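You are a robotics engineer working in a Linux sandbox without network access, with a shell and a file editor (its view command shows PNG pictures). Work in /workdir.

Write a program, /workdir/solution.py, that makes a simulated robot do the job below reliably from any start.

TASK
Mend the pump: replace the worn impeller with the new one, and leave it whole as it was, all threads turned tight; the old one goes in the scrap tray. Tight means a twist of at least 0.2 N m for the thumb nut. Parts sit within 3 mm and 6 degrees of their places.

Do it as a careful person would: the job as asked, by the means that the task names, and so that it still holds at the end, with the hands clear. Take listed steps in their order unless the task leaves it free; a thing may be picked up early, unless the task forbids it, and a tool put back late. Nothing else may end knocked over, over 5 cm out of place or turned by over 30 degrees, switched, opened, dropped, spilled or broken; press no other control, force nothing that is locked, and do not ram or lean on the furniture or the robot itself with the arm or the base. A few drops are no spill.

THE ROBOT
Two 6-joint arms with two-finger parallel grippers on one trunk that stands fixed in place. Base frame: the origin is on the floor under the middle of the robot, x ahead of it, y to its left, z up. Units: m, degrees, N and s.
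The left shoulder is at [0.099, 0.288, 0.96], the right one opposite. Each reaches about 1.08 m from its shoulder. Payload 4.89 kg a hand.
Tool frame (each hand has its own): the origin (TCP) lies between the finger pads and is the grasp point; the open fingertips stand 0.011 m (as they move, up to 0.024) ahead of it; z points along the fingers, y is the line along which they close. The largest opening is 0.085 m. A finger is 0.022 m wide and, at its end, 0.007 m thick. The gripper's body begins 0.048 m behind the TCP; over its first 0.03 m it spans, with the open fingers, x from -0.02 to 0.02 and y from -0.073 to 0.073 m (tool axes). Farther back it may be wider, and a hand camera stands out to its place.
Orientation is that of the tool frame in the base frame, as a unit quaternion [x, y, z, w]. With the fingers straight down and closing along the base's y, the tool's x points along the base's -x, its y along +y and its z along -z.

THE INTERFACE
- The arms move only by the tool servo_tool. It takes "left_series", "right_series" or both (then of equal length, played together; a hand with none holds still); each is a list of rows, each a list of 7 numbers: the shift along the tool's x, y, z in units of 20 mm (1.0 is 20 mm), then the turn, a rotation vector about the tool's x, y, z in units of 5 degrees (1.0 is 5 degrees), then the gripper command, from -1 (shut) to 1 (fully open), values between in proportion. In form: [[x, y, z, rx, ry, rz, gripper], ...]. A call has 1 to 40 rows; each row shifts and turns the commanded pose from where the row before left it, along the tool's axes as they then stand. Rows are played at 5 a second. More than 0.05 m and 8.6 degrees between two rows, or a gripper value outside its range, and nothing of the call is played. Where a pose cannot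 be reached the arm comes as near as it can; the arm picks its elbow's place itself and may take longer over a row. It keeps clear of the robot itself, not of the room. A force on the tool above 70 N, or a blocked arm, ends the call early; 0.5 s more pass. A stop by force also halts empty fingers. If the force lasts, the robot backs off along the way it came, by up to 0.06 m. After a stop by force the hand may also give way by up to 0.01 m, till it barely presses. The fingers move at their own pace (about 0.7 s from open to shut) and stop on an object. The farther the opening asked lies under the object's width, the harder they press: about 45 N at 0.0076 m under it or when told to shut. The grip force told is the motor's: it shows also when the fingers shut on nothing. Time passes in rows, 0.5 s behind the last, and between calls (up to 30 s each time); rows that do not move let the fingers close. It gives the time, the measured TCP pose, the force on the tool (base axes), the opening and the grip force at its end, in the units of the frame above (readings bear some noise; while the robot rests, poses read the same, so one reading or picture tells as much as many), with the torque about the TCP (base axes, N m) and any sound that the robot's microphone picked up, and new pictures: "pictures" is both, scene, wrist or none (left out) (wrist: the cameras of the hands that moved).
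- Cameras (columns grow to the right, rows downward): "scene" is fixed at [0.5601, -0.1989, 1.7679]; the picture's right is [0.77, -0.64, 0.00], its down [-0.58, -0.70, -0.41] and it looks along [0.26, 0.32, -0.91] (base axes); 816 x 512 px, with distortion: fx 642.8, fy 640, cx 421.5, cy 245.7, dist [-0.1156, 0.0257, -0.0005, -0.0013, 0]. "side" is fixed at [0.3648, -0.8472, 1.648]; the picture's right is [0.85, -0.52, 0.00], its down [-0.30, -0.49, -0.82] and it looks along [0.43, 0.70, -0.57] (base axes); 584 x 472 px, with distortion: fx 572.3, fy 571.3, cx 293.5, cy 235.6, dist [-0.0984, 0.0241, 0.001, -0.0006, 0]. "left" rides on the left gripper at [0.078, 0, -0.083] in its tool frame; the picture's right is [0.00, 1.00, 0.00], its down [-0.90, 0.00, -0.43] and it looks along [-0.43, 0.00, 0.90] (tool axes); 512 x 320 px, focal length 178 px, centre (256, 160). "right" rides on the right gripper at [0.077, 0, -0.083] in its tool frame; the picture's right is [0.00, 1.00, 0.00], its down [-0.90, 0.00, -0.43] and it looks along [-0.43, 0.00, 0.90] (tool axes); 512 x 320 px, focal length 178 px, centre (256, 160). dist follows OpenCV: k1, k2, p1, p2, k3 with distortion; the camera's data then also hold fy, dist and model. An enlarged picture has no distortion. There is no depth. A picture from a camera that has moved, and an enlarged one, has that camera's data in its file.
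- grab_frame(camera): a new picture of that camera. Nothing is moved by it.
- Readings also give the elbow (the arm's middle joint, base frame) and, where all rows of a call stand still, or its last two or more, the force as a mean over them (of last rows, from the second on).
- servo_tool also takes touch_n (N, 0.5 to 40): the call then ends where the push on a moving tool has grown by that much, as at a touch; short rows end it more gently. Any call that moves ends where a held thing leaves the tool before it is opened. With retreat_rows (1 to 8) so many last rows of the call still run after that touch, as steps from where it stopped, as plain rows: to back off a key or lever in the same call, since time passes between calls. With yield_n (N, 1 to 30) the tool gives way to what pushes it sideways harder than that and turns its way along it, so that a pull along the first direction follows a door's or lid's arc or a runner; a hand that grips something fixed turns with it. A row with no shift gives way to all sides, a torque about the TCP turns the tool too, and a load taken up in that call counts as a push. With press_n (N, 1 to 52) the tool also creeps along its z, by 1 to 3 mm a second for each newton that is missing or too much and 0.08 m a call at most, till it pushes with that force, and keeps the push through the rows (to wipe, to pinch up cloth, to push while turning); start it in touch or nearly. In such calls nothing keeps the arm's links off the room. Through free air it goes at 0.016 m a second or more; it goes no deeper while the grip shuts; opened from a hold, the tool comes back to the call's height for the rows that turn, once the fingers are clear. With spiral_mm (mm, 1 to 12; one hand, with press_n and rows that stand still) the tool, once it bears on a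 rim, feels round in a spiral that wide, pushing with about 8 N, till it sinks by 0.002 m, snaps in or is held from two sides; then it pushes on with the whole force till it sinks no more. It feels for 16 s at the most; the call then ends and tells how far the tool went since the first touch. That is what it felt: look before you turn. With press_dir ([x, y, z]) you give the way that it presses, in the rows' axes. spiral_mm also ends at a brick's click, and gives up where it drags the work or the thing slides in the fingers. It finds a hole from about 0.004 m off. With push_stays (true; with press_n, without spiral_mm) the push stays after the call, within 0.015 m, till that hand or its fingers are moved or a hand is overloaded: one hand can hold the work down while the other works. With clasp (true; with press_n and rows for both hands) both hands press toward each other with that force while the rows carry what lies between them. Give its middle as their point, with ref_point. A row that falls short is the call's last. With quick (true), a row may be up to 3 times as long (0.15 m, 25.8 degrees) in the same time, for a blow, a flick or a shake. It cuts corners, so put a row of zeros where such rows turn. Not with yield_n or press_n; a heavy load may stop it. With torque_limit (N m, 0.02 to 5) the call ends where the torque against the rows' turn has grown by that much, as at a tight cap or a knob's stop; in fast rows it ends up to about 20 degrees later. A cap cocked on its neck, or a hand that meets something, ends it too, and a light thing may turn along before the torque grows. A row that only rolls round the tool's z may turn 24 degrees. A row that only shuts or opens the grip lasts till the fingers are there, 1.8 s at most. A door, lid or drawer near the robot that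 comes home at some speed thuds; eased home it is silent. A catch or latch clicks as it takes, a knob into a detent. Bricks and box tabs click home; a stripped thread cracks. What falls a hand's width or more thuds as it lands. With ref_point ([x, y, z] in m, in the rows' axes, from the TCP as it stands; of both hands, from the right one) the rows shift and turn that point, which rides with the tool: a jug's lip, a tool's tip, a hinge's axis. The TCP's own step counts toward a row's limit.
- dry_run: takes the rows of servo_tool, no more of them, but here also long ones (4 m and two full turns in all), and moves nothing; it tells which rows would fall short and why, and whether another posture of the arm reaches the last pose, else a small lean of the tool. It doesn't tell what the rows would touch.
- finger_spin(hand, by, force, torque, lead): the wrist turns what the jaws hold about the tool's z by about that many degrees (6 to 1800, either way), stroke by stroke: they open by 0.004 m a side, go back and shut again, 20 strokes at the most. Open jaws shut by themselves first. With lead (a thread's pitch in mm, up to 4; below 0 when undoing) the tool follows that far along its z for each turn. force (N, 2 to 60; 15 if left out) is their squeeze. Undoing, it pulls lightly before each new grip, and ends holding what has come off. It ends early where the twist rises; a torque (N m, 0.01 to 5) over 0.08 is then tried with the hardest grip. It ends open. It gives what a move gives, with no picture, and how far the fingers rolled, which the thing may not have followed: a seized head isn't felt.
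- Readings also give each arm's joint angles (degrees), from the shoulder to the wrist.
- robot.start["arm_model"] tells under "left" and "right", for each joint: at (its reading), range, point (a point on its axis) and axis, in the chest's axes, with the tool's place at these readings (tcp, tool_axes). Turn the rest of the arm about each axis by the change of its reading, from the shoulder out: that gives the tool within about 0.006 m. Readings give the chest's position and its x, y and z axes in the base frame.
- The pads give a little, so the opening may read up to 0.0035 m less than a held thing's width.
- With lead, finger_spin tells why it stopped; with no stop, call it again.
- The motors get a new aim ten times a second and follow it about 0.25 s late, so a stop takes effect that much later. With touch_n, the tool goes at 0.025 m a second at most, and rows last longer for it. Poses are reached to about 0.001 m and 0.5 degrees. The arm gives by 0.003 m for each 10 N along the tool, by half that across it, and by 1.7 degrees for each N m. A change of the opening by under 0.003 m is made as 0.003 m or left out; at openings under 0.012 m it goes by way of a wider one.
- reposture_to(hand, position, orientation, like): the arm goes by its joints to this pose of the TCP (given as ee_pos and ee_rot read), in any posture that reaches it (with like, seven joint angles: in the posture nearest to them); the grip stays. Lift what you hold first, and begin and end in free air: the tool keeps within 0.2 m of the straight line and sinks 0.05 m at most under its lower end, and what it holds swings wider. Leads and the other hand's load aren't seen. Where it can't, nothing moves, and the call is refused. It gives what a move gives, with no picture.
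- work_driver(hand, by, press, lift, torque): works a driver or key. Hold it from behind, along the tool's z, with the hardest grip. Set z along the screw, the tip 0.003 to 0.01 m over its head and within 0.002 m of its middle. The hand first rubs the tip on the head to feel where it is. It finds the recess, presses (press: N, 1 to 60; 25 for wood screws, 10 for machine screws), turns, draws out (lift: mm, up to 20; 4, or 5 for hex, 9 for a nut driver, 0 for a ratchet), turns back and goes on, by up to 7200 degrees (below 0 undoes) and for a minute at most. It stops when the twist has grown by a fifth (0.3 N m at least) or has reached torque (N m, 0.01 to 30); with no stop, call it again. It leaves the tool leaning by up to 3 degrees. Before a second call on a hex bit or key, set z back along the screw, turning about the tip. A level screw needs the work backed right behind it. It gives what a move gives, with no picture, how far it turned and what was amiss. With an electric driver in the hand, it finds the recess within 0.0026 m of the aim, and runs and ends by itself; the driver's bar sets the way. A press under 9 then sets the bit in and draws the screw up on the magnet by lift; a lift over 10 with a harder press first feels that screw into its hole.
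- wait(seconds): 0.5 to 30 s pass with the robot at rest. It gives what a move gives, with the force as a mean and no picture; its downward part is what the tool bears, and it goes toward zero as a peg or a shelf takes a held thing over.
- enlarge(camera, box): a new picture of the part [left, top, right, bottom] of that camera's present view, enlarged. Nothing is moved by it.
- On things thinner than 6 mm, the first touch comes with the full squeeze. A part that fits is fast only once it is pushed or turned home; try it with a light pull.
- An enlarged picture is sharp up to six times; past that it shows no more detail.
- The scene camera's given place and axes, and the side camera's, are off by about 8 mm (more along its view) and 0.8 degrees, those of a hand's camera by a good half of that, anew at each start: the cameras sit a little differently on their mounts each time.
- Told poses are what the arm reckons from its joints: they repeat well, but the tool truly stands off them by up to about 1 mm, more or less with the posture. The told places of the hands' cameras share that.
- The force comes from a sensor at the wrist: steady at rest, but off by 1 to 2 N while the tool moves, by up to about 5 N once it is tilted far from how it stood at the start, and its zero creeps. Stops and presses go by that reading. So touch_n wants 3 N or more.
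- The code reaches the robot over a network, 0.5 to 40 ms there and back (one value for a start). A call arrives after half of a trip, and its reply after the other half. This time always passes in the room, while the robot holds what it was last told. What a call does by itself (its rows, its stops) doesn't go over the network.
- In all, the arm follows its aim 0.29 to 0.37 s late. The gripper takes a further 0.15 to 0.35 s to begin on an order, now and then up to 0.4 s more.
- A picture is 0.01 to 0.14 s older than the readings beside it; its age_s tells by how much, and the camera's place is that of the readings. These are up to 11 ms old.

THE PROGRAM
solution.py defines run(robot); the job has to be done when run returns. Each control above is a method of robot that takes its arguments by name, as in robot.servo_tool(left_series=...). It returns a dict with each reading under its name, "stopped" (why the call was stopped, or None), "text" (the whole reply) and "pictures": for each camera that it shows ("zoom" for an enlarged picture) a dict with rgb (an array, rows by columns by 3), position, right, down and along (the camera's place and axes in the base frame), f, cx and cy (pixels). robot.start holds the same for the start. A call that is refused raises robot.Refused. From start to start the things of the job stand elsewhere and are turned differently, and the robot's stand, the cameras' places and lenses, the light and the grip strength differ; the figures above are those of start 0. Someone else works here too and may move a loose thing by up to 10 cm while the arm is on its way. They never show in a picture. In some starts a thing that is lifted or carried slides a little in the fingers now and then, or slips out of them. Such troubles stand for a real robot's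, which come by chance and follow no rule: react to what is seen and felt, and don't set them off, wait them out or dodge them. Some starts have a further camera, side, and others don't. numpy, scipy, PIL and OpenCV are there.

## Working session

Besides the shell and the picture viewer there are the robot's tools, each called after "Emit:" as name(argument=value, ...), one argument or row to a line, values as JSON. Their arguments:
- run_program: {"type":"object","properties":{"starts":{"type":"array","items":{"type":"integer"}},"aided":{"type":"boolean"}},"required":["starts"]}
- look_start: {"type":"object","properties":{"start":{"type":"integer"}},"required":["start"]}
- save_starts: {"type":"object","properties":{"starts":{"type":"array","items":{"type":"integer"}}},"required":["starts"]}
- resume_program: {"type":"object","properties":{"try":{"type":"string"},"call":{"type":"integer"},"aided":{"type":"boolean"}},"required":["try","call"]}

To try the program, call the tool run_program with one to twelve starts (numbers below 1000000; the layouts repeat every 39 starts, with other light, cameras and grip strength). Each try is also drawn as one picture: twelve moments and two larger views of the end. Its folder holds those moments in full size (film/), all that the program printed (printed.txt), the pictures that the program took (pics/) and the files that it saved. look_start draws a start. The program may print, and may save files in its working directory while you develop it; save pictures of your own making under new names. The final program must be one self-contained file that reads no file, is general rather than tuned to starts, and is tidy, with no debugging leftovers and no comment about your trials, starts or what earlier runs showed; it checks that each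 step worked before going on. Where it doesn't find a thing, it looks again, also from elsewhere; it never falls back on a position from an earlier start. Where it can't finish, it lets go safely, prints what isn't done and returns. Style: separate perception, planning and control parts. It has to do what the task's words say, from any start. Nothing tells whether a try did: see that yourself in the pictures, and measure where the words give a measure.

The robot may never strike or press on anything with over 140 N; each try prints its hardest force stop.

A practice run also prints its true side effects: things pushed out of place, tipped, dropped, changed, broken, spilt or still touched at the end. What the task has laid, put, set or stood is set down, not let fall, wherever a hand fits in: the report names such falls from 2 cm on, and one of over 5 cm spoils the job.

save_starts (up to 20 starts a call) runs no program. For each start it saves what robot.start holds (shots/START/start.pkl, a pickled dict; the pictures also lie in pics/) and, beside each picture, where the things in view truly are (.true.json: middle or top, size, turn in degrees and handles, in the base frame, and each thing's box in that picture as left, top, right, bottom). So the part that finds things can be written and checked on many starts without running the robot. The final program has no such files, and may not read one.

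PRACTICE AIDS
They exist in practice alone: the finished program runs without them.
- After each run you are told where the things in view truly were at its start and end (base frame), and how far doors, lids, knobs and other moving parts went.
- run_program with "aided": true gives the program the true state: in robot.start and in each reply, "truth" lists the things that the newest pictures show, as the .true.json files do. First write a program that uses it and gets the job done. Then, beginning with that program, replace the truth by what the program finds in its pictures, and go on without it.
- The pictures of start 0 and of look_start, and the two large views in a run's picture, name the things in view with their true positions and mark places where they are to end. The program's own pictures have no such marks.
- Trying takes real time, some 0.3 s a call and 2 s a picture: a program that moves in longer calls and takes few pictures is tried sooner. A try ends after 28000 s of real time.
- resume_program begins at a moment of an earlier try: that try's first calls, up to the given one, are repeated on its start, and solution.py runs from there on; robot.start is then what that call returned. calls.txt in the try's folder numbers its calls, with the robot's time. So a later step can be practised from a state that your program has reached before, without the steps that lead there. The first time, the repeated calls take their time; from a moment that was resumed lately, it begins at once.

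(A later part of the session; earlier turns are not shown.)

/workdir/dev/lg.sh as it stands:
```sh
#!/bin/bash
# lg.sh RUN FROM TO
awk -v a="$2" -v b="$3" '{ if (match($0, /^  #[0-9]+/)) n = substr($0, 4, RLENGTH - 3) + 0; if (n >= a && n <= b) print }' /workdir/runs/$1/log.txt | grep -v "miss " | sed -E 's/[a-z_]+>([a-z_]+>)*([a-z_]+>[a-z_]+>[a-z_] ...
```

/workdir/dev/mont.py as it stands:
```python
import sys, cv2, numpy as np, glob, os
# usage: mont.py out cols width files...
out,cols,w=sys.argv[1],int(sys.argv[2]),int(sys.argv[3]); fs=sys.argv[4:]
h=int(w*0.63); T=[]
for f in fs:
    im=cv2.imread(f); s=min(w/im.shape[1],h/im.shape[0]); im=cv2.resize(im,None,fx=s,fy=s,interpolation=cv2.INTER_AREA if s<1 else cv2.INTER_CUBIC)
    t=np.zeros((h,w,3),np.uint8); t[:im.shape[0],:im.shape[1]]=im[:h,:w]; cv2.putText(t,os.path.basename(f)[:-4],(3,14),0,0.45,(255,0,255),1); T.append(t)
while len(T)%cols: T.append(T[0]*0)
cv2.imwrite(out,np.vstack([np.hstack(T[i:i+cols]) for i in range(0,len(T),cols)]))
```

```bash
cd /workdir && python3 dev/mont.py dev/m.png 4 480 $(ls runs/017_start42/o1[4-6]*.jpg | head -12) $(ls runs/017_start45/o3[23]*.jpg | head -4)  $(ls runs/017_start43/o51*.jpg | head -8)
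```

```text
(no output)
```

View /workdir/dev/m.png

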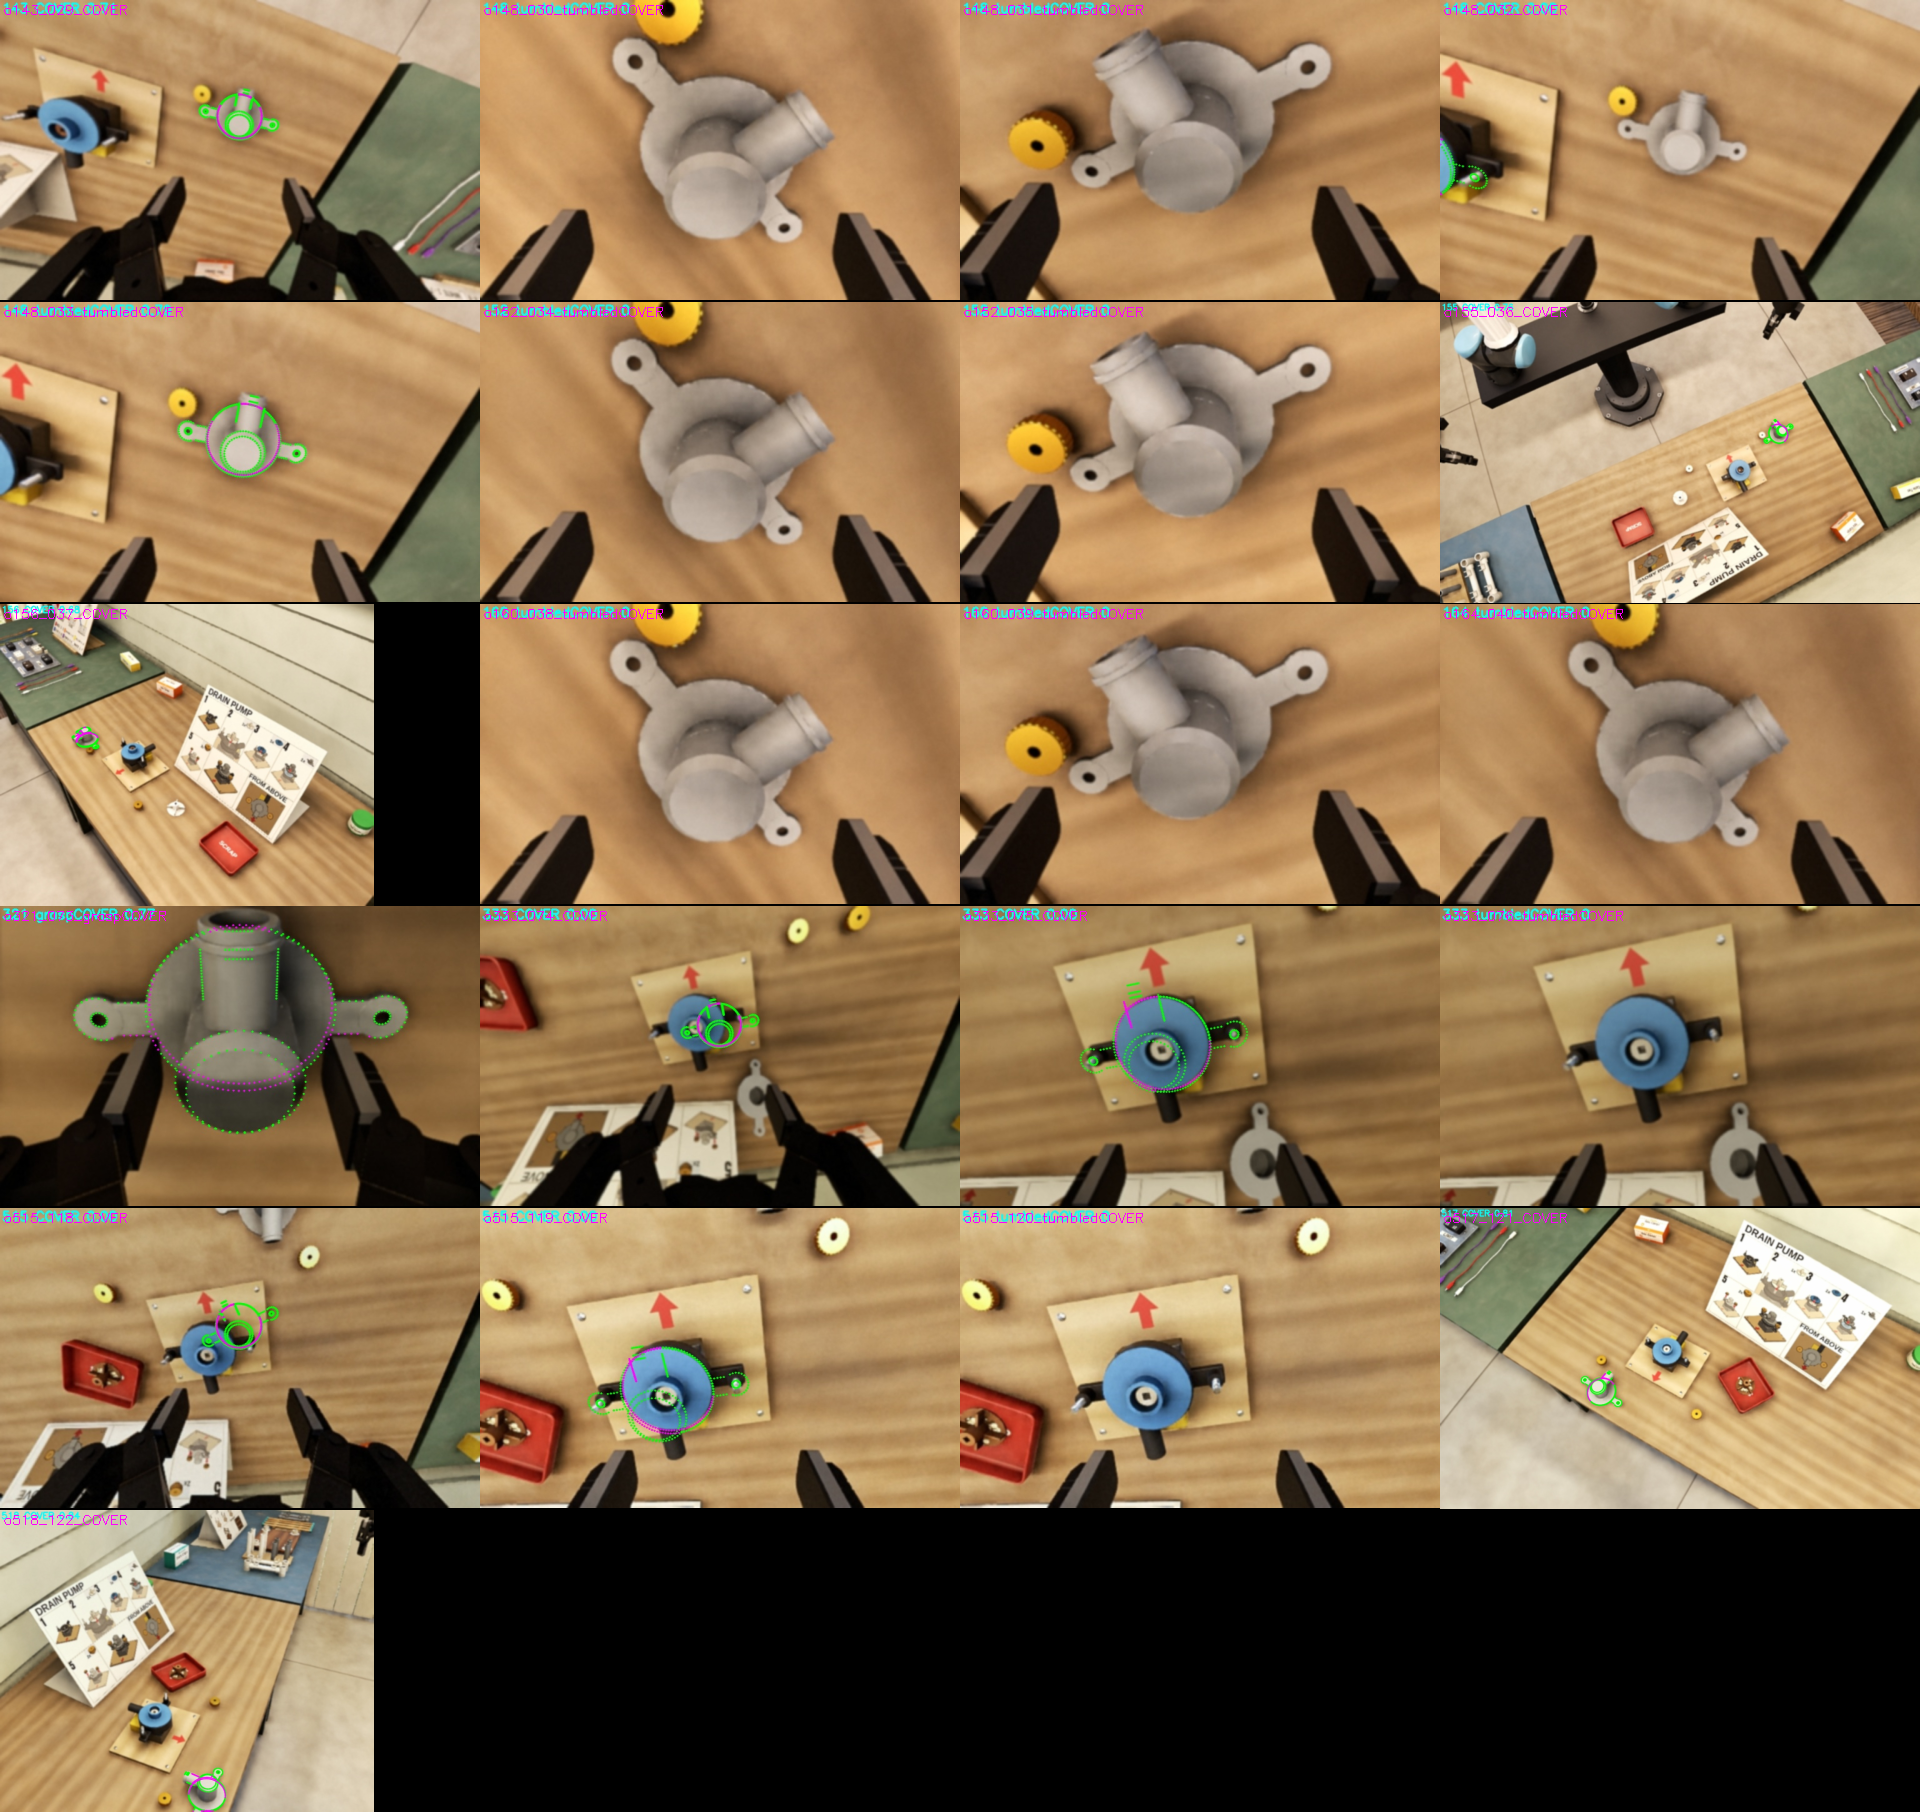

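```bash
cd /workdir && dev/lg.sh 017_start43 80 160 250
```

```text
  #80 enlarge {'camera': 'left', 'box': [193, 137, 315, 214]} seek>inspect>view
  #81 t172 l 12r  p[788.5 249.5 788.2] yaw-43.2 lean179.7 j7 -40 gap85.3 F[-0.4 -0.8 -0.4] Tz0.000 inspect>travel>move
  #82 enlarge {'camera': 'left', 'box': [193, 137, 315, 213]} seek>inspect>view
    tumbled NUT 1 places -> (([788.4, 249.4, 733.6]), 'lean', 179, [0.0, 0.01, -1.0]) share [0.83, 0.9] (3.5s)
The first nut lies tilted by 179 degrees.
  #83 t178 l 1r  p[788.5 249.5 788.3] yaw-43.1 lean179.7 j7 -40 gap43.3 F[ 0.  -0.4 -0.6] Tz0.000 retrieve>hover>set_fingers
  #84 t179 l 2r  p[788.7 249.6 803.4] yaw-43.1 lean179.7 j7 -40 gap43.3 F[ 0.  -0.9 -0.4] Tz-0.020 hover>travel>move
  #85 t182 l 10r  p[778.2 248.9 812.5] yaw-5.1 lean147.6 j7 -2 gap43.3 F[-1.6  1.2 -0.2] Tz-0.080 hover>travel>move
  #86 enlarge {'camera': 'left', 'box': [202, 95, 307, 160]} take_off>retrieve>view
    retrieve NUT [-1.4  0.4 -0.2 -0.4 -0.4 -0. ] share 0.88
  #87 t183 l 4r  p[777.2 251.  775.6] yaw-5.1 lean147.6 j7 -2 gap43.3 F[-2.1  0.8  0.4] Tz-0.030 reach_down>settle>move
  #88 t185 l 6r {'touch_n': 5.0} p[777.4 250.8 752.6] yaw-5.1 lean147.3 j7 -2 gap43.3 F[-2.3  0.5 -0.1] Tz0.000 grasp>reach_down>feel
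  #89 enlarge {'camera': 'left', 'box': [207, 164, 299, 221]} retrieve>grasp>view
    grasp NUT [ 0.5 -0.7 -0.2  0.1 -0.3  0. ] share 0.78
  #90 t186 l 1r  p[777.3 250.8 752.8] yaw-5.1 lean147.3 j7 -2 gap26.0 F[-2.4  0.7  0.3] Tz0.000 grasp>shut_on>set_fingers
  #91 t188 l 5r {'touch_n': 15} p[777.2 250.7 776.7] yaw-5.1 lean147.3 j7 -2 gap26.0 F[-1.9  0.6 -0.9] Tz-0.030 grasp>lift>feel
  #92 t190 l 3r  p[776.8 251.7 819.3] yaw-5.1 lean147.3 j7 -2 gap26.0 F[-1.6  0.5 -0.7] Tz-0.030 bring_over>travel>move
  #93 t196 l 31r  p[769.  -49.7 819.9] yaw-149.9 lean121.9 j7 -128 gap26.0 F[-0.9 -0.1 -0.2] Tz-0.020 bring_over>travel>move
  #94 t198 l 2r  p[768.6 -49.3 802.5] yaw-149.9 lean121.9 j7 -128 gap26.0 F[-1.5 -0.3  0. ] Tz-0.020 bring_over>travel>move
  #95 enlarge {'camera': 'left', 'box': [203, 161, 304, 224]} check_hold>view_of_load>view
      truth thumb nut [0.785, -0.04, 0.791] yaw -60.0 tilt 89 foot [0.773, 0.809]
    held NUT at [-2.5  0.  14.2] change [-2.1 -0.   1.5 -0.  -0.5  0. ] share 0.86 (2.6s)
  #96 t201 l 2r  p[768.  -49.8 804.9] yaw-149.9 lean121.9 j7 -128 gap26.0 F[-0.7 -0.2 -0.3] Tz0.020 put_aside>set_down>move
  #97 t205 l 18r {'touch_n': 5.0} p[768.9 -50.  749.6] yaw-149.9 lean121.9 j7 -128 gap26.0 F[-1.1 -0.6  1.6] Tz0.010 put_aside>set_down>feel STOP row 17 (left hand): touch; the commanded pose now lies on the row's line, as far along as the tool got
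  #98 t207 l 1r  p[768.9 -50.  749.6] yaw-149.9 lean121.9 j7 -128 gap42.8 F[-1.4 -0.3  0.6] Tz-0.020 set_down>release>set_fingers
  #99 t208 l 5r  p[768.7 -49.7 808.8] yaw-149.9 lean121.9 j7 -128 gap42.8 F[-1.4 -0.3  0.5] Tz-0.050 set_down>back_off>move
Looking for the first nut.
  #100 t211 l 1r  p[768.7 -49.6 809.2] yaw-150.0 lean122.2 j7 -128 gap85.3 F[-1.3 -0.3  0.4] Tz-0.030 seek>inspect>set_fingers
  #101 t213 l 30r  p[772.9 -45.6 804.5] yaw-102.3 lean138.9 j7 -62 gap85.3 F[ 0.9 -2.1  0.1] Tz0.130 inspect>travel>move ** left hand out of reach, approached as far as the arm can: row 9 (row 9: joint 3 at its end (1 is at the shoulder); short by 0.
  #102 t214 l 21r  p[771.4 -45.1 804.6] yaw-101.3 lean139.2 j7 -61 gap85.3 F[ 1.6 -2.4  0.7] Tz0.220 inspect>travel>move ** left hand out of reach, approached as far as the arm can: row 1 (row 1: joint 3 at its end (1 is at the shoulder); short by 0.
Setback: the left hand did not get where it should.
  #103 t216 l 4r  p[763.4 -39.4 834.5] yaw-101.3 lean139.2 j7 -61 gap85.3 F[ 1.3 -2.   0.4] Tz0.170 recover>back_off>move
Looking for the first nut.
  #104 t217 l 21r  p[763.  -38.  832.3] yaw-96.4 lean141.0 j7 -57 gap85.3 F[ 1.7 -2.1  1. ] Tz0.190 inspect>travel>move ** left hand out of reach, approached as far as the arm can: row 2 (row 2: joint 3 at its end (1 is at the shoulder); short by 0.0
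  #105 t218 l 20r  p[762.9 -37.1 831.8] yaw-95.5 lean141.8 j7 -56 gap85.3 F[ 1.6 -2.4  0.7] Tz0.180 inspect>travel>move ** left hand out of reach, approached as far as the arm can: row 1 (row 1: joint 3 at its end (1 is at the shoulder); short by 0.0
Setback: the left hand did not get where it should.
  #106 t219 l 4r  p[753.  -32.  861.6] yaw-95.5 lean141.8 j7 -56 gap85.3 F[ 0.9 -1.5  0.2] Tz0.110 recover>back_off>move
Looking for the first nut.
  #107 t220 l 20r  p[752.9 -30.6 858. ] yaw-89.7 lean144.0 j7 -52 gap85.3 F[ 2.  -2.9  0.6] Tz0.190 inspect>travel>move ** left hand out of reach, approached as far as the arm can: row 2 (row 2: joint 3 at its end (1 is at the shoulder); short by 0.0
  #108 t221 l 19r  p[752.6 -29.4 856.7] yaw-88.2 lean144.5 j7 -50 gap85.3 F[ 1.6 -2.6  0.4] Tz0.160 inspect>travel>move ** left hand out of reach, approached as far as the arm can: row 1 (row 1: joint 3 at its end (1 is at the shoulder); short by 0.0
Setback: the left hand did not get where it should.
  #109 t223 l 4r  p[742.7 -24.2 886.5] yaw-88.2 lean144.3 j7 -50 gap85.3 F[ 1.7 -2.5  0.2] Tz0.140 recover>back_off>move
Looking for the first nut.
  #110 t224 l 19r  p[744.2 -24.3 881.1] yaw-82.5 lean146.8 j7 -46 gap85.3 F[ 1.6 -2.   0.5] Tz0.140 inspect>travel>move ** left hand out of reach, approached as far as the arm can: row 2 (row 2: joint 3 at its end (1 is at the shoulder); short by 0.0
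  #111 t225 l 18r  p[743.7 -22.5 877.6] yaw-79.5 lean147.9 j7 -44 gap85.3 F[ 1.8 -2.5  0.5] Tz0.140 inspect>travel>move ** left hand out of reach, approached as far as the arm can: row 1 (row 1: joint 3 at its end (1 is at the shoulder); short by 0.0
Setback: the left hand did not get where it should.
  #112 t226 l 4r  p[733.2 -16.1 907.8] yaw-79.7 lean147.9 j7 -44 gap85.3 F[ 1.7 -2.3  0.6] Tz0.110 recover>back_off>move
Looking for the first nut.
  #113 t228 l 18r  p[737.6 -18.2 894.4] yaw-68.8 lean151.8 j7 -36 gap85.3 F[ 1.9 -2.5  0.4] Tz0.100 inspect>travel>move ** left hand out of reach, approached as far as the arm can: row 3 (row 3: joint 3 at its end (1 is at the shoulder); short by 0.0
  #114 t232 l 16r  p[784.5 -39.7 794. ] yaw16.7 lean179.7 j7 40 gap85.3 F[-0.3 -0.8  0.7] Tz0.020 inspect>travel>move
  #115 t233 l 2r  p[785.5 -40.5 787.8] yaw16.6 lean179.7 j7 40 gap85.3 F[ 0.  -0.8  0.7] Tz0.010 inspect>travel>move
  #116 enlarge {'camera': 'left', 'box': [192, 140, 318, 219]} seek>inspect>view
      truth thumb nut [0.786, -0.041, 0.738] yaw -60.0 tilt 90 foot [0.72, 0.756]
  #117 t236 l 12r  p[785.2 -40.  788.6] yaw-63.3 lean179.9 j7 -40 gap85.3 F[ 0.3 -0.6 -0.3] Tz0.010 inspect>travel>move
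  #118 enlarge {'camera': 'left', 'box': [191, 137, 317, 215]} seek>inspect>view
    also [([791.0, -37.0, 738.0], 88)]
    tumbled NUT 1 places -> (([786.2, -40.4, 737.4]), 'lean', 89, [0.86, 0.5, 0.02]) share [0.69, 0.84] (3.4s)
The first nut lies tilted by 89 degrees.
  #119 t241 l 1r  p[785.2 -40.1 788.6] yaw-63.2 lean179.9 j7 -40 gap42.0 F[ 0.3 -0.9 -0.2] Tz0.000 retrieve>hover>set_fingers
  #120 t242 l 2r  p[785.1 -40.1 804.3] yaw-62.7 lean180.0 j7 -39 gap42.0 F[-0.2 -0.9 -0.4] Tz-0.020 hover>travel>move
  #121 t246 l 16r  p[796.8 -27.6 814.5] yaw30.2 lean157.8 j7 44 gap42.0 F[ 0.5 -1.3  0. ] Tz-0.080 hover>travel>move
  #122 enlarge {'camera': 'left', 'box': [211, 149, 297, 202]} take_off>retrieve>view
    retrieve NUT [ 0.2  0.1 -0.7  0.  -0.  -0.1] share 0.81
  #123 t248 l 3r  p[797.8 -29.6 784.7] yaw30.2 lean157.8 j7 44 gap42.0 F[ 0.4 -1.1  0.1] Tz-0.030 reach_down>settle>move
  #124 t250 l 8r {'touch_n': 5.0} p[799.8 -31.6 754. ] yaw30.0 lean157.7 j7 44 gap42.0 F[ 0.9 -1.1 -0.2] Tz-0.070 grasp>reach_down>feel
  #125 enlarge {'camera': 'left', 'box': [210, 162, 298, 217]} retrieve>grasp>view
    grasp NUT [-0.1 -0.   1.1  0.1 -0.1 -0.1] share 0.80
  #126 t252 l 1r  p[799.8 -31.6 754.3] yaw30.2 lean157.7 j7 44 gap26.0 F[ 0.8 -0.9  0.2] Tz-0.070 grasp>shut_on>set_fingers
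  #127 t254 l 5r {'touch_n': 15} p[800.1 -31.7 778. ] yaw30.2 lean157.7 j7 44 gap26.0 F[ 1.1 -1.  -1. ] Tz-0.100 grasp>lift>feel
  #128 t255 l 3r  p[800.1 -31.8 813.4] yaw30.2 lean157.7 j7 44 gap26.0 F[ 1.1 -1.2 -0.7] Tz-0.110 bring_over>travel>move
  #129 t259 l 16r  p[781.7 -37.3 814. ] yaw-30.1 lean147.8 j7 -7 gap26.0 F[-1.8  1.2 -0.6] Tz-0.020 bring_over>travel>move
  #130 enlarge {'camera': 'left', 'box': [205, 159, 302, 219]} check_hold>view_of_load>view
      truth thumb nut [0.784, -0.039, 0.791] yaw -94.0 tilt 36 foot [0.774, 0.809]
    held NUT at [16.3  0.  25.7] change [ 0.9  0.1 -0.5 -0.   2.5  0.7] share 0.85 (2.6s)
  #131 t263 l 2r  p[782.1 -38.1 813.4] yaw-30.1 lean148.2 j7 -6 gap26.0 F[-2.   1.  -0.8] Tz0.000 put_aside>set_down>move
  #132 t266 l 18r {'touch_n': 5.0} p[782.1 -36.9 759.2] yaw-30.1 lean148.1 j7 -7 gap26.0 F[-1.6  1.4  0.4] Tz-0.010 put_aside>set_down>feel STOP row 16 (left hand): touch; the commanded pose now lies on the row's line, as far along as the tool got
  #133 t268 l 1r  p[782.  -37.  759.1] yaw-30.1 lean148.2 j7 -7 gap42.0 F[-1.9  1.7 -0.1] Tz-0.020 set_down>release>set_fingers
  #134 t269 l 5r  p[782.7 -36.5 819.3] yaw-30.1 lean148.1 j7 -7 gap42.0 F[-1.8  0.6  0. ] Tz0.010 set_down>back_off>move
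Looking for the first nut.
  #135 t272 l 1r  p[782.6 -36.6 819.3] yaw-30.1 lean148.2 j7 -7 gap85.3 F[-1.8  0.8 -0.2] Tz0.010 seek>inspect>set_fingers
  #136 t274 l 11r  p[784.8 -39.6 793.1] yaw16.4 lean179.7 j7 40 gap85.3 F[ 0.2 -0.9  0.5] Tz0.000 inspect>travel>move
  #137 t276 l 2r  p[785.3 -40.5 788. ] yaw16.4 lean179.8 j7 40 gap85.3 F[ 0.1 -0.5  0.4] Tz0.000 inspect>travel>move
  #138 enlarge {'camera': 'left', 'box': [193, 140, 313, 215]} seek>inspect>view
      truth thumb nut [0.785, -0.041, 0.736] yaw -94.0 tilt 42 foot [0.717, 0.755]
  #139 t278 l 11r  p[784.9 -40.1 788.1] yaw-63.3 lean179.6 j7 -40 gap85.3 F[-0.2 -0.4  0.2] Tz0.010 inspect>travel>move
  #140 enlarge {'camera': 'left', 'box': [196, 140, 314, 214]} seek>inspect>view
    tumbled NUT 1 places -> (([784.8, -40.6, 735.7]), 'lean', 43, [0.51, -0.44, 0.74]) share [0.92, 0.92] (3.4s)
The first nut lies tilted by 43 degrees.
  #141 t284 r 1r  p[ 479.5 -520.  1040.3] yaw-31.5 lean179.7 j7 0 gap42.4 F[-0.5 -0.4  0. ] Tz0.000 retrieve>hover>set_fingers
  #142 t289 l 19r  p[ 478.4  518.9 1040.3] yaw31.8 lean179.8 j7 0 gap85.3 F[ 0.2 -1.1 -0.2] Tz0.010 rest>travel>move
  #143 t293 r 17r  p[792.1 -45.7 816.2] yaw-42.4 lean159.3 j7 54 gap42.4 F[ 0.5 -1.8 -0.3] Tz-0.030 hover>travel>move
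  #144 enlarge {'camera': 'right', 'box': [210, 151, 295, 204]} take_off>retrieve>view
    retrieve NUT [-1.   1.4 -0.3  0.   0.1  0. ] share 0.99
  #145 t295 r 4r  p[791.7 -45.5 784. ] yaw-42.4 lean159.3 j7 54 gap42.4 F[ 0.6 -1.7  0.5] Tz-0.010 reach_down>settle>move
  #146 t297 r 7r {'touch_n': 5.0} p[791.5 -46.4 756.7] yaw-42.4 lean159.3 j7 54 gap42.4 F[ 0.6 -1.3  0.5] Tz0.010 grasp>reach_down>feel
  #147 enlarge {'camera': 'right', 'box': [205, 162, 297, 219]} retrieve>grasp>view
    grasp NUT [ 0.2 -0.2  0.4 -0.2 -0.1  0. ] share 0.96
  #148 t298 r 1r  p[791.5 -46.5 756.6] yaw-42.4 lean159.3 j7 54 gap26.9 F[ 0.7 -1.4  0.4] Tz0.030 grasp>shut_on>set_fingers
  #149 t300 r 5r {'touch_n': 15} p[790.8 -47.1 779.8] yaw-42.4 lean159.4 j7 54 gap26.9 F[ 0.6 -1.5 -0.5] Tz-0.020 grasp>lift>feel
  #150 t301 r 3r  p[789.6 -47.4 810.2] yaw-42.4 lean159.3 j7 54 gap26.9 F[ 0.6 -1.9 -1. ] Tz-0.040 bring_over>travel>move
  #151 t305 r 14r  p[778.3 -41.8 810.5] yaw14.8 lean157.8 j7 4 gap26.9 F[-0.1 -0.1 -1.7] Tz0.010 bring_over>travel>move
  #152 enlarge {'camera': 'right', 'box': [200, 159, 300, 222]} check_hold>view_of_load>view
      truth thumb nut [0.785, -0.04, 0.789] yaw -29.0 tilt 1 foot [0.781, 0.798]
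    held NUT at [ 5.7  0.  31.7] change [-0.4  0.7 -0.4  0.1 -0.1 -0. ] share 0.95 (2.3s)
  #153 t308 r 2r  p[778.6 -42.4 810.2] yaw14.8 lean158.0 j7 4 gap26.9 F[-0.2  0.3 -1.7] Tz-0.040 put_aside>set_down>move
  #154 t312 r 18r {'touch_n': 5.0} p[779.2 -42.6 755. ] yaw14.7 lean158.0 j7 4 gap26.9 F[-0.3  0.  -0.1] Tz-0.030 put_aside>set_down>feel STOP row 17 (right hand): touch; the commanded pose now lies on the row's line, as far along as the tool got
  #155 t313 r 1r  p[779.1 -42.6 755. ] yaw14.7 lean158.0 j7 4 gap42.8 F[-0.3  0.  -0.8] Tz-0.040 set_down>release>set_fingers
  #156 t315 r 5r  p[779.  -42.1 814.9] yaw14.8 lean158.3 j7 4 gap42.8 F[ 0.   0.  -1.1] Tz-0.030 set_down>back_off>move
  #157 enlarge {'camera': 'right', 'box': [203, 106, 300, 167]} set_down>sight>view
      truth thumb nut [0.786, -0.041, 0.733] yaw -29.0 tilt 0 foot [0.725, 0.742]
    find NUT guess [785.2 -40.  724.6   0.    0.   59.8] -> [784.9 -40.1 724.6   0.    0.   59.8] share 0.98 (0.1s)
Done: take off the first nut.
  #158 t317 l 1r  p[ 478.8  518.8 1040.3] yaw31.8 lean179.7 j7 0 gap42.4 F[ 0.2 -0.9 -0.1] Tz0.000 approach>hover>set_fingers
  #159 t321 r 17r  p[ 481.3 -520.4 1040.4] yaw-31.4 lean179.7 j7 0 gap42.8 F[0.1 0.3 0.1] Tz-0.010 rest>travel>move
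  #160 t325 l 17r  p[884.1  52.2 888.4] yaw-15.6 lean179.6 j7 0 gap42.4 F[ 0.6 -0.6  0.1] Tz0.020 hover>travel>move
```

```bash
cd /workdir && dev/lg.sh 017_start47 484 578 230
```

```text
  #484 t1081 l 7r  p[869. 217. 861.] yaw35.3 lean179.8 j7 40 gap85.2 F[0.2 0.  0.7] Tz0.020 inspect>travel>move
  #485 enlarge {'camera': 'left', 'box': [173, 119, 341, 224]} seek>inspect>view
  #486 t1084 l 12r  p[868.8 216.9 861.1] yaw-45.0 lean179.8 j7 -40 gap85.2 F[ 0.7 -0.1 -0.3] Tz0.020 inspect>travel>move
  #487 enlarge {'camera': 'left', 'box': [175, 120, 341, 224]} seek>inspect>view
    tumbled NEW_IMPELLER 4 places -> (([868.9, 217.4, 791.3]), 'lean', 175, [-0.04, 0.08, -1.0]) share [0.77, 0.64] (6.2s)
The new impeller lies tilted by 175 degrees.
  #488 t1092 l 1r  p[868.8 216.9 861.2] yaw-45.0 lean179.8 j7 -40 gap70.4 F[ 0.2 -0.1 -0.4] Tz0.000 retrieve>hover>set_fingers
  #489 t1096 l 12r  p[861.  210.7 876.2] yaw1.3 lean145.1 j7 5 gap70.4 F[ 0.4  2.5 -1.5] Tz-0.190 hover>travel>move
  #490 enlarge {'camera': 'left', 'box': [192, 83, 324, 166]} approach>retrieve>view
    retrieve NEW_IMPELLER [-2.   0.   0.5 -0.7 -1.  -0. ] share 0.61
  #491 t1097 l 4r  p[858.4 213.8 837.9] yaw1.3 lean143.9 j7 5 gap70.4 F[-0.2  1.8 -1.1] Tz-0.140 reach_down>settle>move
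  #492 t1099 l 6r {'touch_n': 5.0} p[858.7 215.9 816.5] yaw1.3 lean143.9 j7 5 gap70.4 F[ 0.3  2.  -1.1] Tz-0.150 grasp>reach_down>feel
  #493 enlarge {'camera': 'left', 'box': [200, 148, 316, 220]} retrieve>grasp>view
    grasp NEW_IMPELLER [ 1.8 -0.2 -0.2 -0.   2.2  0.9] share 0.66
  #494 t1101 l 1r  p[858.2 215.1 818.2] yaw1.3 lean143.7 j7 5 gap53.6 F[-0.2  1.5  1.2] Tz-0.130 grasp>shut_on>set_fingers
  #495 t1103 l 6r {'touch_n': 15} p[858.1 215.3 841.7] yaw1.3 lean143.9 j7 5 gap53.6 F[ 0.8  2.  -1.5] Tz-0.150 grasp>lift>feel
  #496 t1104 l 2r  p[858.  215.5 868. ] yaw1.3 lean143.9 j7 5 gap53.6 F[ 0.1  2.8 -1.8] Tz-0.240 bring_over>travel>move
  #497 t1109 l 21r  p[798.6  -6.  869.2] yaw59.9 lean121.9 j7 52 gap53.6 F[ 0.8 -0.1  2. ] Tz0.000 bring_over>travel>move
  #498 t1111 l 3r  p[798.3  -6.6 814.4] yaw59.9 lean121.9 j7 52 gap53.6 F[ 1.1 -0.5  2.2] Tz-0.070 bring_over>travel>move
  #499 enlarge {'camera': 'left', 'box': [196, 143, 321, 221]} check_hold>view_of_load>view
      truth new impeller [0.784, -0.03, 0.805] yaw -20.0 tilt 82 foot [0.767, 0.844]
    held NEW_IMPELLER at [-0.2  0.  15.5] change [ -2.8   0.3   2.5 -18.6   2.  -23. ] share 0.69 (4.0s)
  #500 t1116 l 2r  p[799.4  -6.3 818.2] yaw59.9 lean121.9 j7 52 gap53.6 F[ 0.6 -0.9  1.5] Tz-0.050 put_aside>set_down>move
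  #501 t1120 l 18r {'touch_n': 5.0} p[800.   -5.8 762.3] yaw59.8 lean121.8 j7 52 gap53.6 F[ 0.1 -0.5  3.3] Tz0.020 put_aside>set_down>feel STOP row 17 (left hand): touch; the commanded pose now lies on the row's line, as far along
  #502 t1121 l 1r  p[800.   -5.8 762.4] yaw59.9 lean122.2 j7 52 gap70.0 F[ 0.  -0.6  1.5] Tz0.040 set_down>release>set_fingers
  #503 t1123 l 6r  p[800.2  -6.1 822.6] yaw60.0 lean122.6 j7 53 gap70.0 F[ 1.1 -0.5  1.6] Tz-0.090 set_down>back_off>move
Looking for the new impeller.
  #504 t1124 l 1r  p[800.1  -6.1 822.7] yaw60.0 lean122.6 j7 53 gap85.2 F[ 0.8 -0.4  1.7] Tz-0.060 seek>inspect>set_fingers
  #505 t1128 l 14r  p[785.3 -29.8 811.8] yaw17.2 lean179.8 j7 40 gap85.2 F[ 0.  -1.  -0.8] Tz0.010 inspect>travel>move
  #506 t1129 l 2r  p[785.4 -30.1 807.1] yaw17.2 lean179.7 j7 40 gap85.2 F[ 0.1 -0.4 -0.7] Tz0.010 inspect>travel>move
  #507 enlarge {'camera': 'left', 'box': [185, 129, 344, 228]} seek>inspect>view
      truth new impeller [0.751, -0.068, 0.741] yaw -112.0 tilt 128 foot [0.712, 0.77]
  #508 t1132 l 12r  p[785.2 -29.9 807.1] yaw-62.8 lean179.9 j7 -40 gap85.2 F[ 0.   0.3 -0.2] Tz0.000 inspect>travel>move
  #509 enlarge {'camera': 'left', 'box': [181, 115, 346, 218]} seek>inspect>view
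    tumbled NEW_IMPELLER 1 places -> None share [0, 0] (3.5s)
  #510 t1138 l 7r  p[791.9 -18.2 934.7] yaw-21.8 lean179.7 j7 0 gap85.2 F[ 0.7  1.  -0.2] Tz0.000 sightings>travel>move
  #511 grab_frame {'camera': 'left'} seek>sightings>view
  #512 enlarge {'camera': 'left', 'box': [129, 45, 385, 206]} seek>sightings>view
    find NEW_IMPELLER guess [792.5 -18.  724.7   0.    0.   55.7] -> None share 0.00 (1.2s)
    find NEW_IMPELLER guess [885.5 210.2 776.5   0.    0.   -0.2] -> None share 0.00 (0.2s)
    tumbled NEW_IMPELLER 40 places -> (([751.1, -67.6, 740.2]), 'lean', 129, [0.3, 0.72, -0.62]) share [0.72] (5.8s)
  #513 t1147 l 6r  p[750.9 -67.5 799. ] yaw14.0 lean179.7 j7 40 gap85.2 F[ 0.3 -0.6 -0.3] Tz0.010 inspect>travel>move
  #514 enlarge {'camera': 'left', 'box': [166, 113, 341, 223]} seek>inspect>view
  #515 t1150 l 12r  p[750.7 -67.5 798.6] yaw-66.0 lean179.7 j7 -40 gap85.2 F[ 0.3  0.  -0.5] Tz0.000 inspect>travel>move
  #516 enlarge {'camera': 'left', 'box': [179, 129, 328, 222]} seek>inspect>view
    tumbled NEW_IMPELLER 1 places -> (([750.9, -67.7, 741.5]), 'lean', 128, [0.3, 0.73, -0.62]) share [0.8, 0.72] (5.1s)
The new impeller lies tilted by 128 degrees.
  #517 t1157 l 1r  p[750.7 -67.5 798.6] yaw-66.0 lean179.7 j7 -40 gap70.0 F[ 0.2  0.  -0.6] Tz-0.010 retrieve>hover>set_fingers
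  #518 t1158 l 2r  p[750.8 -67.4 808.9] yaw-66.0 lean179.7 j7 -40 gap70.0 F[ 0.2 -0.5 -0.7] Tz-0.010 hover>travel>move
  #519 t1161 l 11r  p[749.3 -70.2 822.8] yaw-111.9 lean149.7 j7 -95 gap70.0 F[0.5 0.4 1.5] Tz0.000 hover>travel>move
  #520 enlarge {'camera': 'left', 'box': [200, 85, 316, 158]} approach>retrieve>view
    retrieve NEW_IMPELLER [ 0.6  0.4 -0.9  0.3 -0.  -0.1] share 0.78
  #521 t1163 l 3r  p[750.8 -70.1 798.5] yaw-112.3 lean150.1 j7 -95 gap70.0 F[ 0.1 -0.1  1.2] Tz0.030 reach_down>settle>move
  #522 t1166 l 10r {'touch_n': 5.0} p[750.7 -71.  761.3] yaw-112.3 lean150.1 j7 -95 gap70.0 F[-0.1 -0.3  1.1] Tz0.050 grasp>reach_down>feel
  #523 enlarge {'camera': 'left', 'box': [185, 146, 330, 237]} retrieve>grasp>view
    grasp NEW_IMPELLER [-0.5 -0.6  0.1 -0.3  0.   0.2] share 0.81
  #524 t1168 l 1r  p[750.7 -70.9 761.4] yaw-112.3 lean150.1 j7 -95 gap52.0 F[ 0.1 -0.1  1.4] Tz0.040 grasp>shut_on>set_fingers
  #525 t1169 l 2r  p[750.7 -70.9 761.4] yaw-112.3 lean150.1 j7 -95 gap52.0 F[-0.1 -0.3  1.5] Tz0.040 retrieve>grasp>shut_on
  #526 t1170 l 2r  p[750.7 -70.9 761.4] yaw-112.3 lean150.1 j7 -95 gap52.0 F[-0.2 -0.2  1.2] Tz0.040 retrieve>grasp>shut_on
  #527 t1171 l 1r  p[750.7 -70.9 761.3] yaw-112.3 lean150.1 j7 -95 gap62.7 F[ 0.  -0.2  1.3] Tz0.030 grasp>shut_on>set_fingers
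Setback: the new impeller is not felt between the fingers.
  #528 t1172 l 1r  p[750.7 -70.9 761.3] yaw-112.3 lean150.1 j7 -95 gap72.1 F[-0.3  0.   1.1] Tz0.050 recover>set_fingers
  #529 t1174 l 3r  p[750.8 -71.6 791.2] yaw-112.3 lean150.1 j7 -95 gap72.1 F[-0.6 -0.2  0. ] Tz0.050 recover>back_off>move
Looking for the new impeller.
  #530 t1175 l 2r  p[750.9 -71.7 807.7] yaw-112.3 lean150.1 j7 -95 gap72.1 F[ 0.1 -0.5  0.6] Tz-0.010 sightings>travel>move
  #531 t1179 l 16r  p[747.2 -76.8 934.9] yaw-27.1 lean179.7 j7 -0 gap72.1 F[-0.1  0.6 -0.4] Tz-0.010 sightings>travel>move
  #532 grab_frame {'camera': 'left'} seek>sightings>view
      truth new impeller [0.752, -0.068, 0.741] yaw -112.0 tilt 129 foot [0.712, 0.77]
  #533 enlarge {'camera': 'left', 'box': [129, 46, 385, 206]} seek>sightings>view
    find NEW_IMPELLER guess [747.4 -77.4 724.7   0.    0.   67.9] -> None share 0.00 (1.3s)
    find NEW_IMPELLER guess [885.5 210.2 776.5   0.    0.   -0.2] -> None share 0.00 (0.1s)
    tumbled NEW_IMPELLER 38 places -> (([752.3, -67.7, 740.2]), 'lean', 130, [0.3, 0.7, -0.65]) share [0.65] (4.7s)
  #534 t1186 l 1r  p[747.2 -76.7 934.9] yaw-26.6 lean179.7 j7 0 gap84.8 F[ 0.   0.3 -0.4] Tz0.000 seek>inspect>set_fingers
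  #535 t1189 l 7r  p[752.2 -67.9 798.7] yaw13.8 lean179.7 j7 40 gap84.8 F[0.  0.1 0.1] Tz0.000 inspect>travel>move
  #536 enlarge {'camera': 'left', 'box': [166, 113, 342, 223]} seek>inspect>view
  #537 t1192 l 12r  p[752.3 -68.  799. ] yaw-66.1 lean179.8 j7 -40 gap84.8 F[-0.2 -0.1 -0.1] Tz-0.010 inspect>travel>move
  #538 enlarge {'camera': 'left', 'box': [179, 128, 328, 222]} seek>inspect>view
    tumbled NEW_IMPELLER 1 places -> (([752. , -68. , 741.2]), 'lean', 129, [0.3, 0.72, -0.62]) share [0.79, 0.64] (4.3s)
The new impeller lies tilted by 129 degrees.
  #539 t1198 l 1r  p[752.3 -68.  798.9] yaw-66.0 lean179.8 j7 -40 gap70.0 F[-0.4 -0.1 -0.1] Tz0.000 retrieve>hover>set_fingers
  #540 t1199 l 2r  p[752.1 -67.9 808.7] yaw-66.0 lean179.8 j7 -40 gap70.0 F[-0.1 -0.1 -0.2] Tz-0.020 hover>travel>move
  #541 t1202 l 11r  p[750.9 -70.4 822.6] yaw-111.9 lean149.2 j7 -95 gap70.0 F[ 0.1 -0.1  1. ] Tz0.000 hover>travel>move
  #542 enlarge {'camera': 'left', 'box': [199, 84, 316, 157]} approach>retrieve>view
    retrieve NEW_IMPELLER [ 0.3  0.6 -0.5  0.1 -0.5  0.1] share 0.70
  #543 t1203 l 3r  p[750.5 -69.5 799. ] yaw-111.9 lean150.0 j7 -95 gap70.0 F[-0.8  0.2  0.9] Tz0.090 reach_down>settle>move
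  #544 t1206 l 10r {'touch_n': 5.0} p[750.7 -69.8 761.5] yaw-111.9 lean149.5 j7 -95 gap70.0 F[ 0.4 -0.3  1.2] Tz0.010 grasp>reach_down>feel
  #545 enlarge {'camera': 'left', 'box': [187, 147, 331, 237]} retrieve>grasp>view
    grasp NEW_IMPELLER [-0.3 -0.6 -0.2  0.   0.3 -0.4] share 0.74
  #546 t1208 l 1r  p[750.6 -69.7 761.2] yaw-111.9 lean149.5 j7 -95 gap52.0 F[ 0.3 -0.4  1.4] Tz0.020 grasp>shut_on>set_fingers
  #547 t1209 l 2r  p[750.6 -69.7 761.2] yaw-111.9 lean149.5 j7 -95 gap52.0 F[ 0.3 -0.6  1.5] Tz0.010 retrieve>grasp>shut_on
  #548 t1210 l 2r  p[750.7 -69.7 761.2] yaw-111.9 lean149.5 j7 -95 gap52.0 F[ 0.2 -0.2  1.4] Tz0.020 retrieve>grasp>shut_on
  #549 t1212 l 1r  p[750.7 -69.7 761.3] yaw-111.9 lean149.5 j7 -95 gap62.7 F[ 0.3 -0.2  1.7] Tz0.010 grasp>shut_on>set_fingers
Setback: the new impeller is not felt between the fingers.
  #550 t1213 l 1r  p[750.7 -69.7 761.2] yaw-111.9 lean149.5 j7 -95 gap72.1 F[ 0.3 -0.2  1.5] Tz0.030 recover>set_fingers
  #551 t1214 l 3r  p[750.6 -69.5 791.1] yaw-112.0 lean149.6 j7 -95 gap72.1 F[0.2 0.1 1.1] Tz0.020 recover>back_off>move
Looking for the new impeller.
  #552 t1216 l 2r  p[750.4 -69.5 807.7] yaw-111.9 lean149.5 j7 -95 gap72.1 F[0.3 0.3 1.5] Tz0.000 sightings>travel>move
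  #553 t1220 l 16r  p[747.6 -77.1 934.9] yaw-27.0 lean179.8 j7 -0 gap72.1 F[-0.1  0.3 -0.3] Tz0.000 sightings>travel>move
  #554 grab_frame {'camera': 'left'} seek>sightings>view
      truth new impeller [0.751, -0.068, 0.741] yaw -112.0 tilt 129 foot [0.712, 0.77]
  #555 enlarge {'camera': 'left', 'box': [129, 47, 385, 207]} seek>sightings>view
    find NEW_IMPELLER guess [748.2 -77.5 724.7   0.    0.   67.9] -> None share 0.00 (1.2s)
    find NEW_IMPELLER guess [885.5 210.2 776.5   0.    0.   -0.2] -> None share 0.00 (0.1s)
    tumbled NEW_IMPELLER 38 places -> (([751.8, -67.5, 740.8]), 'lean', 131, [0.3, 0.7, -0.65]) share [0.7] (4.8s)
  #556 t1227 l 1r  p[747.7 -77.1 934.9] yaw-27.0 lean179.8 j7 -0 gap84.8 F[ 0.2  0.2 -0.2] Tz0.000 seek>inspect>set_fingers
  #557 t1229 l 7r  p[751.8 -67.3 799.4] yaw13.7 lean179.8 j7 40 gap84.8 F[ 0.3 -0.1  0.1] Tz0.020 inspect>travel>move
  #558 enlarge {'camera': 'left', 'box': [166, 113, 342, 223]} seek>inspect>view
  #559 t1232 l 11r  p[752.2 -67.2 799.4] yaw-66.0 lean179.9 j7 -40 gap84.8 F[ 0.3  0.4 -0.4] Tz0.000 inspect>travel>move
  #560 enlarge {'camera': 'left', 'box': [179, 129, 328, 222]} seek>inspect>view
    tumbled NEW_IMPELLER 1 places -> (([751.8, -67.8, 741. ]), 'lean', 129, [0.3, 0.72, -0.63]) share [0.78, 0.63] (4.6s)
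The new impeller lies tilted by 129 degrees.
  #561 t1239 l 1r  p[752.2 -67.2 799.4] yaw-66.0 lean179.9 j7 -40 gap70.0 F[ 0.2  0.6 -0.2] Tz0.000 retrieve>hover>set_fingers
  #562 t1240 l 2r  p[752.3 -67.3 808.8] yaw-66.0 lean179.7 j7 -40 gap70.0 F[ 0.2  0.  -0.5] Tz-0.010 hover>travel>move
  #563 t1243 l 11r  p[749.8 -70.1 822.2] yaw-111.4 lean149.2 j7 -94 gap70.0 F[0.5 0.  1.3] Tz-0.010 hover>travel>move
  #564 enlarge {'camera': 'left', 'box': [198, 84, 316, 157]} approach>retrieve>view
    retrieve NEW_IMPELLER [ 0.2  0.6 -0.3  0.6 -0.3  0.3] share 0.74
  #565 t1244 l 3r  p[749.8 -69.4 798.9] yaw-110.9 lean150.0 j7 -94 gap70.0 F[0.3 0.1 1.1] Tz0.020 reach_down>settle>move
  #566 t1247 l 10r {'touch_n': 5.0} p[750.1 -69.4 760.9] yaw-110.8 lean149.9 j7 -94 gap70.0 F[0.  0.3 2. ] Tz0.040 grasp>reach_down>feel
  #567 enlarge {'camera': 'left', 'box': [187, 147, 332, 238]} retrieve>grasp>view
    grasp NEW_IMPELLER [-0.3 -0.6 -0.1  0.   0.9 -0.8] share 0.80
  #568 t1249 l 1r  p[750.4 -69.3 760.8] yaw-110.9 lean150.0 j7 -94 gap52.4 F[ 0.7 -0.2  1.5] Tz-0.030 grasp>shut_on>set_fingers
  #569 t1251 l 5r {'touch_n': 15} p[750.3 -69.1 784.3] yaw-110.9 lean150.0 j7 -94 gap52.4 F[0.1 0.1 1.4] Tz0.020 grasp>lift>feel
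  #570 t1252 l 3r  p[750.  -68.9 818.1] yaw-110.9 lean150.0 j7 -94 gap52.4 F[-0.5  0.   0.9] Tz0.050 bring_over>travel>move
  #571 t1257 l 34r  p[772.5 -37.5 818. ] yaw-20.4 lean163.8 j7 3 gap52.4 F[ 0.9 -0.8 -0.1] Tz-0.010 bring_over>travel>move ** left hand out of reach, approached as far as the arm can: row 18 (row 18: joint 3 at its end (1 is at th
  #572 t1258 l 17r  p[771.3 -36.3 817.6] yaw-19.4 lean163.2 j7 4 gap52.4 F[ 0.6 -0.9 -1.5] Tz-0.030 bring_over>travel>move ** left hand out of reach, approached as far as the arm can: row 1 (row 1: joint 3 at its end (1 is at the 
Setback: the left hand did not get where it should.
  #573 t1259 l 4r  p[762.3 -31.1 848.3] yaw-19.4 lean163.2 j7 4 gap52.4 F[ 0.7 -0.2 -0.5] Tz0.000 recover>back_off>move
  #574 t1260 l 17r  p[762.2 -29.1 845.8] yaw-14.5 lean161.2 j7 8 gap52.4 F[ 0.1 -0.6 -0.2] Tz-0.030 bring_over>travel>move ** left hand out of reach, approached as far as the arm can: row 2 (row 2: joint 3 at its end (1 is at the 
  #575 t1261 l 16r  p[761.9 -27.5 844.5] yaw-13.4 lean160.8 j7 8 gap52.4 F[ 0.3 -0.7 -0.5] Tz-0.020 bring_over>travel>move ** left hand out of reach, approached as far as the arm can: row 1 (row 1: joint 3 at its end (1 is at the 
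Setback: the left hand did not get where it should.
  #576 t1263 l 4r  p[751.5 -21.1 874.4] yaw-13.4 lean160.6 j7 8 gap52.4 F[-0.1 -1.1 -0.7] Tz-0.060 recover>back_off>move
  #577 t1264 l 16r  p[752.5 -19.6 870.5] yaw-8.3 lean158.5 j7 12 gap52.4 F[ 1.1 -0.6 -0.4] Tz0.000 bring_over>travel>move ** left hand out of reach, approached as far as the arm can: row 2 (row 2: joint 3 at its end (1 is at the s
  #578 t1265 l 15r  p[752.4 -18.7 869.4] yaw-7.1 lean157.9 j7 13 gap52.4 F[ 0.7 -0.7 -0.1] Tz-0.020 bring_over>travel>move ** left hand out of reach, approached as far as the arm can: row 1 (row 1: joint 3 at its end (1 is at the 
Setback: the left hand did not get where it should.
```

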